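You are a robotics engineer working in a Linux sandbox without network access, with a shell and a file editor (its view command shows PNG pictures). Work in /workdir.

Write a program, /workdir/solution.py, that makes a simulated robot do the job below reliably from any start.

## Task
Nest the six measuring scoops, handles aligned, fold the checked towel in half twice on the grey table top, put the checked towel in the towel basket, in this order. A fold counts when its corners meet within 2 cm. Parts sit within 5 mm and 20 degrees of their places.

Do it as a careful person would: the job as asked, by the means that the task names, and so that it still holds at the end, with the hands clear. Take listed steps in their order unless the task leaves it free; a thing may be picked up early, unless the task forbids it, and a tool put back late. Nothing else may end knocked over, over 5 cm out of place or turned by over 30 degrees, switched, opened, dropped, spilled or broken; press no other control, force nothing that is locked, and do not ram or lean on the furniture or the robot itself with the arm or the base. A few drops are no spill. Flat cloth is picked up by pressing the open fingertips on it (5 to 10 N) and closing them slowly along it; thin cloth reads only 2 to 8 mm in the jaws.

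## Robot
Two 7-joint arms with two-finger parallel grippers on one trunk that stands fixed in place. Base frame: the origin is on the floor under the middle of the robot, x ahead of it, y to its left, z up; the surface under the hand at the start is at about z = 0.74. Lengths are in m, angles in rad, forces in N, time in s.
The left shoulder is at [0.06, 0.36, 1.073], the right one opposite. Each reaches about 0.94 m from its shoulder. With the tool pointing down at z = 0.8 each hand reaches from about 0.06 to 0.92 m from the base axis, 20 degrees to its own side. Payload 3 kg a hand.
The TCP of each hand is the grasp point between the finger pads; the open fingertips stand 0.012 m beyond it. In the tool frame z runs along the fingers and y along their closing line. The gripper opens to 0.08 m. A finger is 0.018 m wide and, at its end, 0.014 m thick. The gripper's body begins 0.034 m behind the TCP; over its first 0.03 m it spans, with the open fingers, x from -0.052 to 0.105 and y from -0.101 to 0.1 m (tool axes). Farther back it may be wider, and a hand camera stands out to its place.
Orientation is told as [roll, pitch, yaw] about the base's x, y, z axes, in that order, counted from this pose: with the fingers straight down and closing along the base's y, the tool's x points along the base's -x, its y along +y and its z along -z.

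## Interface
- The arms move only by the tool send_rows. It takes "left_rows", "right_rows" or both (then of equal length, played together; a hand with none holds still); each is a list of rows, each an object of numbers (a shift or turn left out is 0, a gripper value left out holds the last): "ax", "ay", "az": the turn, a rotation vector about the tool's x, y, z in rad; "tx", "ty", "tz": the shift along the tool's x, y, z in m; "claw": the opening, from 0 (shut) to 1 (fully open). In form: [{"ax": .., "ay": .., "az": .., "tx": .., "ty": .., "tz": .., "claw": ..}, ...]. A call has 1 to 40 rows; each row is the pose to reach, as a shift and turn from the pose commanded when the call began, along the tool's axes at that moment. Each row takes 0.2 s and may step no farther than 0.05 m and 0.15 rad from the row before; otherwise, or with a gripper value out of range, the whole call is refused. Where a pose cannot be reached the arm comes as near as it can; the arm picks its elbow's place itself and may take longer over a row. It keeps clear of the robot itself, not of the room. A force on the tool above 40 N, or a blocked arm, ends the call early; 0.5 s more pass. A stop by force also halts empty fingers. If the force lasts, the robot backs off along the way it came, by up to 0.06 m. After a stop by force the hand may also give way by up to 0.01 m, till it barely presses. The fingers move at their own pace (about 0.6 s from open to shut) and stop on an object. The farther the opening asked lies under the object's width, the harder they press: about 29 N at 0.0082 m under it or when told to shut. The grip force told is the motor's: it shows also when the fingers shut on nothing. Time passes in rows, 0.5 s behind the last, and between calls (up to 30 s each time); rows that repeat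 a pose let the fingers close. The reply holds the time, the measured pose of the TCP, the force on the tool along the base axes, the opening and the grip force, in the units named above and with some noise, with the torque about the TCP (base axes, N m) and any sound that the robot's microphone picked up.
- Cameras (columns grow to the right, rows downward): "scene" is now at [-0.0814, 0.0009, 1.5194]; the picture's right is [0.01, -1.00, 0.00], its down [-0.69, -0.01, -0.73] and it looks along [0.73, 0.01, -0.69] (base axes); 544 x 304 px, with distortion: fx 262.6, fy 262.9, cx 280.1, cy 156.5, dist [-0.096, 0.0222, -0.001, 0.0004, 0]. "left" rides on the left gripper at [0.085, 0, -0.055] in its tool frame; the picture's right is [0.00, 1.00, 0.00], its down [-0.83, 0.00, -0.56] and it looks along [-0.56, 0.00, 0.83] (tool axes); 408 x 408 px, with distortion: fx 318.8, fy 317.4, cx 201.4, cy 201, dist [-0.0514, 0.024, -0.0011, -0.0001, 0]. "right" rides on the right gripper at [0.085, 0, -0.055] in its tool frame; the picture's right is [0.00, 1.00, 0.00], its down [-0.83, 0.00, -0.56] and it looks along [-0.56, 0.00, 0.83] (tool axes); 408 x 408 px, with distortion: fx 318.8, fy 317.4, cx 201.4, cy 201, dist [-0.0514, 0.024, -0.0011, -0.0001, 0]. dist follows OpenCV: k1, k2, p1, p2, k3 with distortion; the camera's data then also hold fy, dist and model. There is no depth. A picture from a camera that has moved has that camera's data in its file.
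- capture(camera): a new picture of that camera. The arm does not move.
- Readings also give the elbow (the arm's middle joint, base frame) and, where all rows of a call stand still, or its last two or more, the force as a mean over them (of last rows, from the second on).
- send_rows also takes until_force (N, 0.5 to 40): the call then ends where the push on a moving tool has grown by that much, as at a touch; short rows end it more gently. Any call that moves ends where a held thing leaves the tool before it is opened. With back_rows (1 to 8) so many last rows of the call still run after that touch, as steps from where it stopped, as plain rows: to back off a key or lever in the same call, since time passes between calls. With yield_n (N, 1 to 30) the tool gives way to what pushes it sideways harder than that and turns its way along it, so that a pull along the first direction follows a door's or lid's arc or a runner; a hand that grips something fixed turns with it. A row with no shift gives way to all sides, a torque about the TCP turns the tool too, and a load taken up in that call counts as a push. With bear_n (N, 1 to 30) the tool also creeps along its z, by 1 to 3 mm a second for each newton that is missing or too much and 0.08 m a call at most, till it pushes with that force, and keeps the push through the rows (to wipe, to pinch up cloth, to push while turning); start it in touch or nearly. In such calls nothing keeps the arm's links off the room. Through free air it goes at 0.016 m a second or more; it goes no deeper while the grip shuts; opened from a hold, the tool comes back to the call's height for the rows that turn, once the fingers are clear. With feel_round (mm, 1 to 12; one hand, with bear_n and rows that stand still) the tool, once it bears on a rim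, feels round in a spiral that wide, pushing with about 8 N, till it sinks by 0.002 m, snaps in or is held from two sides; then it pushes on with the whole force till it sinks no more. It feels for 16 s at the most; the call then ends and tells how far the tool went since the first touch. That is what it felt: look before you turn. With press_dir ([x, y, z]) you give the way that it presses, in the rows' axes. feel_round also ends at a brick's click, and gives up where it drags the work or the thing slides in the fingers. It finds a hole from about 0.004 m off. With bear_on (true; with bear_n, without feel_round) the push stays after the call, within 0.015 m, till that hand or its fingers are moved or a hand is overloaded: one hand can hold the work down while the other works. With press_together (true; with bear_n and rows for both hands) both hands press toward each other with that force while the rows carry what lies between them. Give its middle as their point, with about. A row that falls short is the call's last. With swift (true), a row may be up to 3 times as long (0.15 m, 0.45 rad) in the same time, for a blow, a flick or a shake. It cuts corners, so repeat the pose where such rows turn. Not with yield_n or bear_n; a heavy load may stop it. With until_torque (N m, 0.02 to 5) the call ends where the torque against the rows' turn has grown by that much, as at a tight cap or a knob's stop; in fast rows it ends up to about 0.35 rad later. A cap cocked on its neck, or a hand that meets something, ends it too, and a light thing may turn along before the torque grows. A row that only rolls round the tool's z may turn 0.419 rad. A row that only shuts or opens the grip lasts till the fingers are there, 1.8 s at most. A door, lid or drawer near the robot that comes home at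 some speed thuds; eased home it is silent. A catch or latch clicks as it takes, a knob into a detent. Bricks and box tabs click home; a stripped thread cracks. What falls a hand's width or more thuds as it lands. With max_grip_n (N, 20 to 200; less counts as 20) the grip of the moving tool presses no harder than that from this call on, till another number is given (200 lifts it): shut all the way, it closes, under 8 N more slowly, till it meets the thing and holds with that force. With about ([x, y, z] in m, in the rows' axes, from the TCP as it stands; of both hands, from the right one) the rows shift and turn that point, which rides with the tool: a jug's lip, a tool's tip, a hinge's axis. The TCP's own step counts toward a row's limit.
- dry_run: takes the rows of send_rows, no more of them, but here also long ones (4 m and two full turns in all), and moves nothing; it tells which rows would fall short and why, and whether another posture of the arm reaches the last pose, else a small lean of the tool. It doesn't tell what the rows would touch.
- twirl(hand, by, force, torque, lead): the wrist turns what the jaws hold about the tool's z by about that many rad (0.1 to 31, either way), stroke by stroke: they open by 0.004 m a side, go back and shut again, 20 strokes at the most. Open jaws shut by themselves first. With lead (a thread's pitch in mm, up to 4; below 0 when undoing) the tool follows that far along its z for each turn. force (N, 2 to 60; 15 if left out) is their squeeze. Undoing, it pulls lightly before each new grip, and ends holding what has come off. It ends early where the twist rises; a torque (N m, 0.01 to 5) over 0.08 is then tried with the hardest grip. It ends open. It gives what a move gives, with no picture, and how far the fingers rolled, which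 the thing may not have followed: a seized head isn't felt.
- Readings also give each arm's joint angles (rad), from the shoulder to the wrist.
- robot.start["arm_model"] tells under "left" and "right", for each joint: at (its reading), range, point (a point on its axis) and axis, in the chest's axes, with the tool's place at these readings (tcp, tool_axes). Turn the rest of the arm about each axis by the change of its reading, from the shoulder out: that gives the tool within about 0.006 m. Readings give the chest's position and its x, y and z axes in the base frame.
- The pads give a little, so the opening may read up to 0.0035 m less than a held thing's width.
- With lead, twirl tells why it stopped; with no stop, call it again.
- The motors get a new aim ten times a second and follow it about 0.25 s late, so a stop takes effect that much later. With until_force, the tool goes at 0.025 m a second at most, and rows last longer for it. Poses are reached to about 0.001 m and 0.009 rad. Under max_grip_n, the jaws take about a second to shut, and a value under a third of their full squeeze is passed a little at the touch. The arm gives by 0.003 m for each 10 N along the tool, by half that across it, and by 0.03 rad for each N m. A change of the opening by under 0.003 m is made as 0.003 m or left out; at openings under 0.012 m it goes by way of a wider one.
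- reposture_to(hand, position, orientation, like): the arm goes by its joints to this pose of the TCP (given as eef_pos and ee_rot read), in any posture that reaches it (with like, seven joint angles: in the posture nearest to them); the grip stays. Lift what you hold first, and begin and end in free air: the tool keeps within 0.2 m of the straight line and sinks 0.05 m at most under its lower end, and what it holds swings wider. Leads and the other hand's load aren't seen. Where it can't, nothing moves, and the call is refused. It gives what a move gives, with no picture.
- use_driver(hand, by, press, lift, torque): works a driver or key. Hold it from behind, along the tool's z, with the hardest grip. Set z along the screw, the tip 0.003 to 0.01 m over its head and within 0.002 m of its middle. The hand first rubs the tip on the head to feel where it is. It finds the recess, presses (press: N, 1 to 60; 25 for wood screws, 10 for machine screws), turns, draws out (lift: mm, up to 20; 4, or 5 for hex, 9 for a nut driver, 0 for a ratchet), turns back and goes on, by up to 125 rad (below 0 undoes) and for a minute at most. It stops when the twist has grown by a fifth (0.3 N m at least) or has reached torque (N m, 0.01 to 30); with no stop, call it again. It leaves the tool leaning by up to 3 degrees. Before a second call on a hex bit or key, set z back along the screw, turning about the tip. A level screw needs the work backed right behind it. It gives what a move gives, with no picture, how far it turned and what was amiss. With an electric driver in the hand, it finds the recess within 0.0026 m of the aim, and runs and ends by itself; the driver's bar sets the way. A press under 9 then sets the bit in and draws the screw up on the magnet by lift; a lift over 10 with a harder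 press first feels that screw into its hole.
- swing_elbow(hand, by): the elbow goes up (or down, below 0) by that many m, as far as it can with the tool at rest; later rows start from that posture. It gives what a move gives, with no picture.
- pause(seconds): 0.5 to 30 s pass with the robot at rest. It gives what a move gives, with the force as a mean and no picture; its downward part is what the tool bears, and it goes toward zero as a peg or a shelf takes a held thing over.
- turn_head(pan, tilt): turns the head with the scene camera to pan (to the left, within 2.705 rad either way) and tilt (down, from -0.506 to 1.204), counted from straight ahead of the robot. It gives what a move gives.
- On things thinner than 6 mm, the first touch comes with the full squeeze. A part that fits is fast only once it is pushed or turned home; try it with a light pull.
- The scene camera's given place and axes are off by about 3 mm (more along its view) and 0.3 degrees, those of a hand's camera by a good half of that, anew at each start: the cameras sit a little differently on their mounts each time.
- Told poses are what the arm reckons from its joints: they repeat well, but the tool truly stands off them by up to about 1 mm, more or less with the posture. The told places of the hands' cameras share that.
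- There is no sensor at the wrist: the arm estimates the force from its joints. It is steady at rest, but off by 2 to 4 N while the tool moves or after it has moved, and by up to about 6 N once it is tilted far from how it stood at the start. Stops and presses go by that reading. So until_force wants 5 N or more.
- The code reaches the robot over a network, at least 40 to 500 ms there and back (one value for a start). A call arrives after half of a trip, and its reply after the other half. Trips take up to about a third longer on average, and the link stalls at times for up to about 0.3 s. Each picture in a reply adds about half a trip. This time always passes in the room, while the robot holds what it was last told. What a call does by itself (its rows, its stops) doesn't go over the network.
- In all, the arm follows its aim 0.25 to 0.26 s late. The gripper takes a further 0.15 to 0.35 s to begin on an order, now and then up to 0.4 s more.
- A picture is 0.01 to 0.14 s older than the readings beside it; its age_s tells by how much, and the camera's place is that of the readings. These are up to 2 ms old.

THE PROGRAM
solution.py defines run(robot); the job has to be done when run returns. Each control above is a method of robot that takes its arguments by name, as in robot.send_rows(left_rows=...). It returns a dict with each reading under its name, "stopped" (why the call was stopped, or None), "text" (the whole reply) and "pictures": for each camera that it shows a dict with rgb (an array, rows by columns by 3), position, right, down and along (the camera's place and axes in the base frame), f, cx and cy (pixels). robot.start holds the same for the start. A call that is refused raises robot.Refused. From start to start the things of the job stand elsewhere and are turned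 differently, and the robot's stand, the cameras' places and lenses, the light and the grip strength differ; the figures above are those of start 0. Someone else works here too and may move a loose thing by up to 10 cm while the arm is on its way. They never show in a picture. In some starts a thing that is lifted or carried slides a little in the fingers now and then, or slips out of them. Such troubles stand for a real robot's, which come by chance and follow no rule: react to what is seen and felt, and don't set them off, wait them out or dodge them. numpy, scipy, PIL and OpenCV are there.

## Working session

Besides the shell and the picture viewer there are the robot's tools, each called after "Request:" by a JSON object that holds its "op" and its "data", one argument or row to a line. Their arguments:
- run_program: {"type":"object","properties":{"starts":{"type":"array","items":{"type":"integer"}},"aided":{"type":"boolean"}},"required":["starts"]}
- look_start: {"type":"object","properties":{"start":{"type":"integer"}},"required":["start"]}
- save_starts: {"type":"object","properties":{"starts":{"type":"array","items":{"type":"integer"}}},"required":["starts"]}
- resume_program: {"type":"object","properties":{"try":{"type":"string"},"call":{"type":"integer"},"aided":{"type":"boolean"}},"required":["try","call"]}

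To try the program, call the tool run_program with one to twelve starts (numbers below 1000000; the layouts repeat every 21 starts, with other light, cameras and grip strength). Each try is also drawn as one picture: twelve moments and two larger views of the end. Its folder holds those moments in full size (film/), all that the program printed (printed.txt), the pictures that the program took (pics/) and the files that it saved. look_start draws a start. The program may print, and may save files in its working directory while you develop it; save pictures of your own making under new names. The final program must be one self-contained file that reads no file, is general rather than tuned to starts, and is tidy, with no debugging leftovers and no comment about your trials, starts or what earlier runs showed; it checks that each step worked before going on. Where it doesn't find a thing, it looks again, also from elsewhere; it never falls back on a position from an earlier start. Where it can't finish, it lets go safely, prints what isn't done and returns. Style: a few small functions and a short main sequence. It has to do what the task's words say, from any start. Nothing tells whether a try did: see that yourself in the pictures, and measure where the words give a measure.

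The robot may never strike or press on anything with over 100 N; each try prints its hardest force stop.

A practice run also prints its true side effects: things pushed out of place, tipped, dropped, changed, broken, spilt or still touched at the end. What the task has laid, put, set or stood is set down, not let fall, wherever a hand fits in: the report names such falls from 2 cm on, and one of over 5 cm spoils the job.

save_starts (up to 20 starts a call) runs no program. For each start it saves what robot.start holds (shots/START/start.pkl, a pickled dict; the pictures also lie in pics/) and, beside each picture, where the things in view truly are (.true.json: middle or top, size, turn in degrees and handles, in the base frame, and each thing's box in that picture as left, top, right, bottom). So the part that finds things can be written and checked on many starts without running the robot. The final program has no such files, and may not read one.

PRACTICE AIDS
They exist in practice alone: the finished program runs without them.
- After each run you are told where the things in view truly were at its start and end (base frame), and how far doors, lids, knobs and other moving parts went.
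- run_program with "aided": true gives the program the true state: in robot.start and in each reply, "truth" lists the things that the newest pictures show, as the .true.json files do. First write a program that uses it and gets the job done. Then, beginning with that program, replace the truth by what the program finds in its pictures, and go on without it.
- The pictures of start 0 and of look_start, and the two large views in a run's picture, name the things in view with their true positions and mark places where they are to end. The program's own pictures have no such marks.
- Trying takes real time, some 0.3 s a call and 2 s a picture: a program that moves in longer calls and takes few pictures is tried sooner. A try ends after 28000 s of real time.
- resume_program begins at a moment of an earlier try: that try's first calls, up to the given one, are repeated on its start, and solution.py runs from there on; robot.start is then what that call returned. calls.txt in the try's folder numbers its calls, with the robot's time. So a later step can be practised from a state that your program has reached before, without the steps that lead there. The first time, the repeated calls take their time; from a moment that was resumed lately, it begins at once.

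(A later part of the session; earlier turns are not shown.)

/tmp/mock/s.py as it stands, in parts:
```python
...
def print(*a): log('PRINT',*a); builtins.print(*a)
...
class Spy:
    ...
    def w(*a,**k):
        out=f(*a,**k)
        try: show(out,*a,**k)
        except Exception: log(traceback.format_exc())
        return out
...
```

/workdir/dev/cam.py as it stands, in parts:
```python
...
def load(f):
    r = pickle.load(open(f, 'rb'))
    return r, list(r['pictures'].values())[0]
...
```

```bash
cd /workdir && tail -12 runs/030_start44/log.txt | cut -c1-260; tail -8 runs/030_start44/arm.txt | cut -c1-200; grep -n STOP runs/029_start44/log.txt; grep park_left runs/029_start44/arm.txt | cut -c1-190; python3 - <<'EOF'
import json,glob
for f in glob.glob('/workdir/shots/2/**/*scene*.true.json',recursive=True)[:1]:
    for t in json.load(open(f)): print(t)
EOF
```

```text
  nest [([0, 0, 0], 90.0), ([0, -1, 4], 90.0)]
    yellow hover 9 t=24.6 z 122 rel [-1, 57, -93] tilt 0 yaw 90.0 foot 4 w 0.0196 elbow [373, 280, 1119]
    yellow shut 10 t=29.7 z 51 rel [0, 57, -22] tilt 0 yaw 90.0 foot 5 w 0.0034 elbow [377, 280, 1068]
    yellow up 11 t=31.7 z 118 rel [0, 57, -21] tilt 1 yaw 91.0 foot 72 w 0.0036 elbow [374, 280, 1114]
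    yellow half 12 t=34.1 z 118 rel [0, 57, -21] tilt 1 yaw 90.0 foot 72 w 0.0036 elbow [319, 290, 1260]
    yellow over 13 t=36.5 z 119 rel [0, 57, -21] tilt 0 yaw 91.0 foot 73 w 0.0036 elbow [261, 299, 1323]
    yellow down 14 t=39.7 z 72 rel [-1, 56, -22] tilt 0 yaw 95.0 foot 25 w 0.0032 elbow [284, 292, 1301]
  nest [([0, 0, 0], 90.0), ([0, -1, 4], 90.0), ([-1, 1, 8], 91.0)]
  STOP 37  stopped in row 25 (left hand): the arm was blocked; the commanded pose is now the measured
PRINT setback stopped in row 25 (left hand): the arm was blocked; the commanded pose is now the measured one
    purple lost 16 t=49.1 z 120 rel [-19, 137, -91] tilt 0 yaw -93.0 foot 4 w 0.0203 elbow [335, 432, 1233]
  STOP 40  stopped in row 2 (left hand): the arm was blocked; the commanded pose is now the measured 
28 34.1  [0.73, 0.174, 0.858] [0.05, 0.0, -0.0] 0.0036 [2.0, 1.2, 1.5] [0.32, 0.29, 1.26] [0.503, -0.154, 1.096] [0.0, 0.0, 0.0] 0.08 [0.6, -0.8, -0.5] [0.08, -0.35, 1.4]
30 36.5  [0.626, 0.18, 0.859] [0.05, 0.0, 0.0] 0.0036 [0.0, -0.7, 2.3] [0.26, 0.3, 1.32] [0.503, -0.154, 1.096] [0.0, 0.0, 0.0] 0.08 [0.7, -0.5, -0.3] [0.08, -0.35, 1.4]
32 39.7  [0.626, 0.18, 0.812] [0.05, 0.0, 0.0] 0.0032 [0.5, 0.8, 1.8] [0.28, 0.29, 1.3] [0.503, -0.154, 1.096] [-0.0, 0.0, 0.0] 0.08 [0.5, -0.6, 0.1] [0.08, -0.35, 1.4]
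34 41.4  [0.626, 0.18, 0.812] [0.05, 0.0, -0.0] 0.0143 [0.6, 1.0, 1.9] [0.28, 0.29, 1.3] [0.503, -0.154, 1.096] [-0.0, 0.0, 0.0] 0.08 [0.5, -0.6, 0.0] [0.08, -0.35, 1.4]
35 42.9  [0.625, 0.18, 0.872] [0.05, 0.0, -0.0] 0.0143 [1.1, -0.3, -0.1] [0.25, 0.3, 1.33] [0.503, -0.154, 1.096] [-0.0, 0.0, 0.0] 0.08 [0.6, -0.4, -0.3] [0.08, -0.35, 1.4]
37 49.1  [0.772, 0.347, 0.86] [0.04, -0.01, -2.91] 0.0203 [0.9, 1.0, 1.4] [0.34, 0.43, 1.23] [0.503, -0.154, 1.096] [0.0, 0.0, 0.0] 0.08 [-0.9, -1.8, 0.9] [0.08, -0.35, 1.4]
39 50.5  [0.772, 0.347, 0.86] [0.04, -0.01, -2.91] 0.0203 [0.9, 1.1, 1.5] [0.34, 0.43, 1.23] [0.503, -0.154, 1.096] [0.0, 0.0, 0.0] 0.08 [-1.2, -1.5, 1.1] [0.08, -0.35, 1.4]
40 51.6  [0.773, 0.348, 0.866] [0.04, -0.01, -2.91] 0.0203 [1.3, -0.4, 0.9] [0.33, 0.43, 1.24] [0.503, -0.154, 1.096] [-0.0, 0.0, 0.0] 0.08 [-0.4, -2.0, 0.9] [0.08, -0.35, 1.4]
10:  STOP 28 nest_scoops>add>add_scoop>lower_into stopped in row 4 (left hand): the held thing left the tool; the commanded pose is now the 
38:  STOP 82 nest_scoops>add>add_scoop>lower_into stopped in row 11 (left hand): the force on the tool changed by as much as was asked; the 
72:  STOP 155 fold_second>park_left stopped in row 18 (left hand): the arm was blocked (forearm on something outside); the com
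77:  STOP 170 fold_second>fold_over>draw_in stopped in row 1 (left hand): the arm was blocked (forearm on something outside); the comm
87 159.0 towel_lane>park_left [0.454, 0.3, 1.0] [0.0, -0.01, 0.5] 0.0322 [1.7, 0.3, 1.7] [0.03, 0.38, 1.4] [0.58, -0.1, 1.147] [-0.0, 0.59, 3.14] 0.08 [0.6, -1.3, 0.0] [0.09, -0.35, 1.4]
100 188.8 fold_first>bring_to_edge>slide>park_left [0.453, 0.215, 0.999] [-0.0, -0.01, 0.49] 0.0402 [2.1, -2.4, 1.5] [0.05, 0.38, 1.4] [0.574, -0.275, 0.81] [0.0, -0.0, -1.34] 0.04 [0.9, -2.
107 213.3 fold_first>bring_to_edge>slide>park_left [0.453, 0.215, 1.001] [0.0, -0.0, 0.5] 0.0402 [1.2, -0.3, 0.9] [0.05, 0.38, 1.4] [0.576, -0.273, 0.812] [-0.0, 0.01, -1.34] 0.04 [0.2, -0.3
126 260.0 fold_first>park_left [0.454, 0.22, 1.0] [-0.0, 0.0, 0.5] 0.0595 [1.0, 0.9, 0.8] [0.07, 0.42, 1.4] [0.655, -0.334, 0.915] [-0.35, 0.02, -1.5] 0.0599 [1.9, -0.5, -0.2] [0.29, -0.3, 1
155 338.2 fold_second>park_left [0.474, 0.197, 0.99] [0.01, 0.03, 0.27] 0.0603 [1.8, -0.6, 3.6] [0.12, 0.43, 1.39] [0.664, -0.142, 0.915] [0.36, -0.15, 1.54] 0.0605 [0.2, -0.3, -0.3] [0.3, -
time_s
things
```

View /workdir/runs/030_start44/film.png

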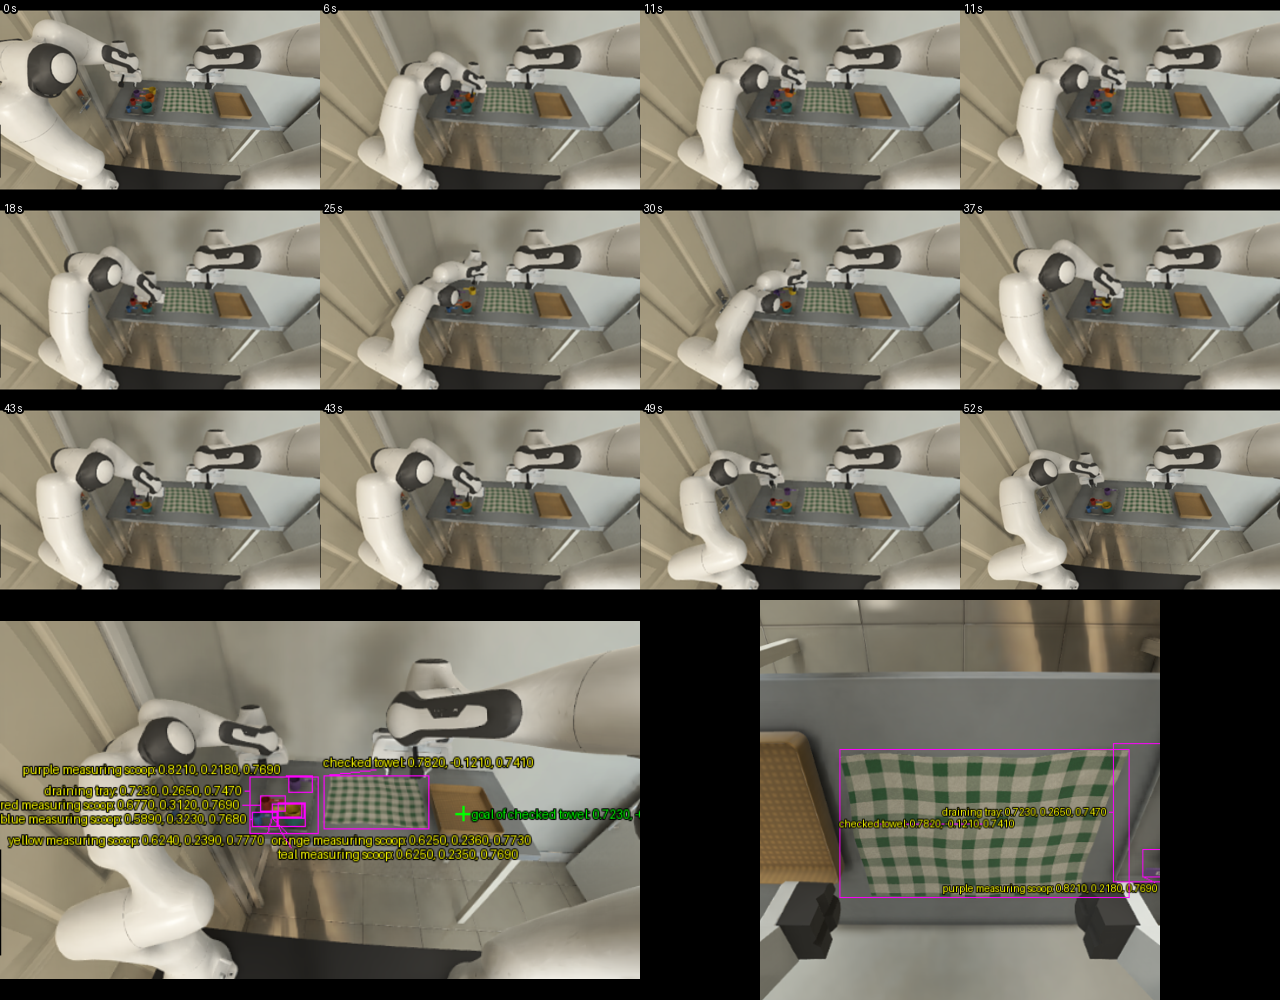

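```bash
cd /workdir && cat > dev/el.py <<'EOF'
import sys,glob,re,numpy as np
for d in sorted(glob.glob('/workdir/runs/%s_start*'%sys.argv[1])):
    rows=[]
    for l in open(d+'/arm.txt'):
        a=re.findall(r'\[[^\]]*\]',l); w=l.split()
        rows.append((w[0],w[2] if w[2][0]!='[' else '',eval(a[0]),eval(a[1]),eval(a[3])))
    best={}
    for r in rows:
        k=r[1].split('>')[0]+'>'+r[1].split('>')[-1]
        g=(k,round(r[3][2]))
        if g not in best or r[4][1]>best[g][4][1]: best[g]=r
    print(d)
    for g,r in best.items():
        if r[4][1]>float(sys.argv[2]): print('  ',g,r[0],r[2],r[3],r[4])
EOF
python3 dev/el.py 029 0.385 | head -90
```

```text
/workdir/runs/029_start44
   ('fold_first>park_left', 0) 126 [0.454, 0.22, 1.0] [-0.0, 0.0, 0.5] [0.07, 0.42, 1.4]
   ('fold_second>survey', 0) 156 [0.474, 0.197, 0.99] [0.01, 0.03, 0.27] [0.12, 0.43, 1.39]
   ('fold_second>slide', 0) 158 [0.474, 0.197, 0.99] [0.01, 0.03, 0.27] [0.12, 0.43, 1.39]
   ('fold_second>park_left', 0) 155 [0.474, 0.197, 0.99] [0.01, 0.03, 0.27] [0.12, 0.43, 1.39]
   ('fold_second>draw_in', 0) 170 [0.475, 0.197, 0.99] [0.01, 0.03, 0.27] [0.12, 0.44, 1.38]
/workdir/runs/029_start45
   ('nest_scoops>pick_scoop', -2) 38 [0.788, 0.343, 0.842] [-0.0, 0.0, -1.56] [0.35, 0.39, 1.22]
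   ('fold_first>park_left', 0) 108 [0.453, 0.273, 1.0] [0.0, 0.0, 0.5] [0.04, 0.4, 1.4]
   ('fold_second>survey', 0) 109 [0.454, 0.273, 1.0] [0.0, 0.0, 0.5] [0.04, 0.4, 1.4]
   ('fold_second>slide', 0) 111 [0.454, 0.273, 1.0] [0.0, 0.0, 0.5] [0.04, 0.4, 1.4]
/workdir/runs/029_start46
   ('fold_first>park_left', 0) 110 [0.454, 0.223, 1.0] [0.0, 0.0, 0.5] [0.07, 0.42, 1.4]
   ('fold_second>survey', 0) 111 [0.454, 0.223, 1.0] [0.0, 0.0, 0.5] [0.07, 0.42, 1.39]
   ('fold_second>slide', 0) 113 [0.454, 0.223, 1.0] [0.0, 0.0, 0.5] [0.07, 0.42, 1.39]
/workdir/runs/029_start47
   ('fold_first>survey', 0) 109 [0.456, 0.264, 1.0] [-0.0, 0.0, 0.5] [0.04, 0.39, 1.4]
   ('fold_first>park_left', 0) 127 [0.455, 0.27, 1.0] [-0.0, 0.0, 0.5] [0.05, 0.41, 1.4]
   ('fold_second>survey', 0) 128 [0.456, 0.27, 1.0] [-0.0, 0.0, 0.5] [0.05, 0.41, 1.4]
   ('fold_second>slide', 0) 130 [0.456, 0.27, 1.0] [-0.0, 0.0, 0.5] [0.05, 0.41, 1.4]
/workdir/runs/029_start48
   ('nest_scoops>pick_scoop', -2) 38 [0.784, 0.392, 0.842] [0.0, 0.0, -1.57] [0.34, 0.4, 1.23]
/workdir/runs/029_start49
   ('nest_scoops>find_scoop', 2) 6 [0.626, 0.421, 0.871] [-0.0, 0.35, 1.56] [0.25, 0.4, 1.33]
   ('nest_scoops>find_scoop', 1) 38 [0.646, 0.483, 0.869] [0.0, 0.35, 1.36] [0.28, 0.41, 1.31]
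/workdir/runs/029_start50
   ('nest_scoops>find_scoop', 2) 22 [0.835, 0.415, 0.871] [-0.0, 0.35, 1.56] [0.37, 0.4, 1.16]
   ('nest_scoops>pick_scoop', -2) 40 [0.784, 0.444, 0.796] [0.0, -0.0, -1.57] [0.36, 0.43, 1.2]
   ('fold_first>survey', 0) 92 [0.451, 0.363, 1.0] [-0.0, -0.0, 0.5] [0.02, 0.39, 1.4]
   ('fold_first>park_left', 0) 91 [0.451, 0.363, 1.0] [-0.0, -0.0, 0.5] [0.02, 0.39, 1.4]
   ('fold_second>survey', 0) 111 [0.453, 0.37, 1.0] [-0.0, 0.0, 0.5] [0.02, 0.39, 1.4]
   ('fold_second>slide', 0) 113 [0.453, 0.37, 1.0] [-0.0, 0.0, 0.5] [0.02, 0.39, 1.4]
/workdir/runs/029_start51
   ('nest_scoops>pick_scoop', -2) 38 [0.784, 0.39, 0.842] [0.0, 0.0, -1.57] [0.35, 0.4, 1.23]
   ('fold_first>park_left', 0) 110 [0.453, 0.322, 1.0] [0.0, -0.0, 0.49] [0.03, 0.41, 1.39]
   ('fold_second>survey', 0) 111 [0.453, 0.321, 1.0] [0.0, -0.0, 0.49] [0.03, 0.41, 1.39]
   ('fold_second>slide', 0) 113 [0.453, 0.321, 1.0] [0.0, -0.0, 0.49] [0.03, 0.41, 1.39]
/workdir/runs/029_start52
   ('fold_first>park_left', 0) 119 [0.454, 0.222, 1.0] [-0.0, -0.0, 0.5] [0.07, 0.42, 1.39]
   ('fold_second>survey', 0) 120 [0.454, 0.223, 1.0] [0.0, 0.0, 0.5] [0.07, 0.42, 1.39]
   ('fold_second>slide', 0) 122 [0.453, 0.223, 1.0] [-0.0, 0.0, 0.5] [0.07, 0.42, 1.39]
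/workdir/runs/029_start53
   ('fold_first>park_left', 0) 112 [0.456, 0.218, 1.001] [-0.0, 0.0, 0.5] [0.07, 0.42, 1.4]
   ('fold_second>survey', 1) 113 [0.456, 0.218, 1.001] [0.0, 0.0, 0.51] [0.07, 0.42, 1.4]
   ('fold_second>slide', 1) 115 [0.456, 0.218, 1.001] [0.0, 0.0, 0.51] [0.07, 0.42, 1.4]
/workdir/runs/029_start54
   ('fold_first>park_left', 0) 110 [0.454, 0.22, 1.0] [-0.0, -0.0, 0.5] [0.07, 0.42, 1.39]
   ('fold_second>survey', 0) 111 [0.455, 0.22, 1.0] [-0.0, -0.0, 0.5] [0.07, 0.42, 1.4]
   ('fold_second>slide', 0) 113 [0.454, 0.22, 1.0] [-0.0, -0.0, 0.5] [0.07, 0.42, 1.4]
/workdir/runs/029_start55
   ('nest_scoops>pick_scoop', -2) 38 [0.786, 0.34, 0.842] [0.0, 0.0, -1.57] [0.35, 0.39, 1.22]
   ('fold_first>park_left', 0) 108 [0.457, 0.272, 1.0] [-0.01, 0.0, 0.49] [0.04, 0.4, 1.4]
   ('fold_second>survey', 0) 109 [0.457, 0.272, 1.0] [-0.0, 0.0, 0.5] [0.04, 0.4, 1.4]
   ('fold_second>slide', 0) 111 [0.457, 0.272, 1.0] [-0.0, 0.0, 0.5] [0.04, 0.4, 1.4]
```

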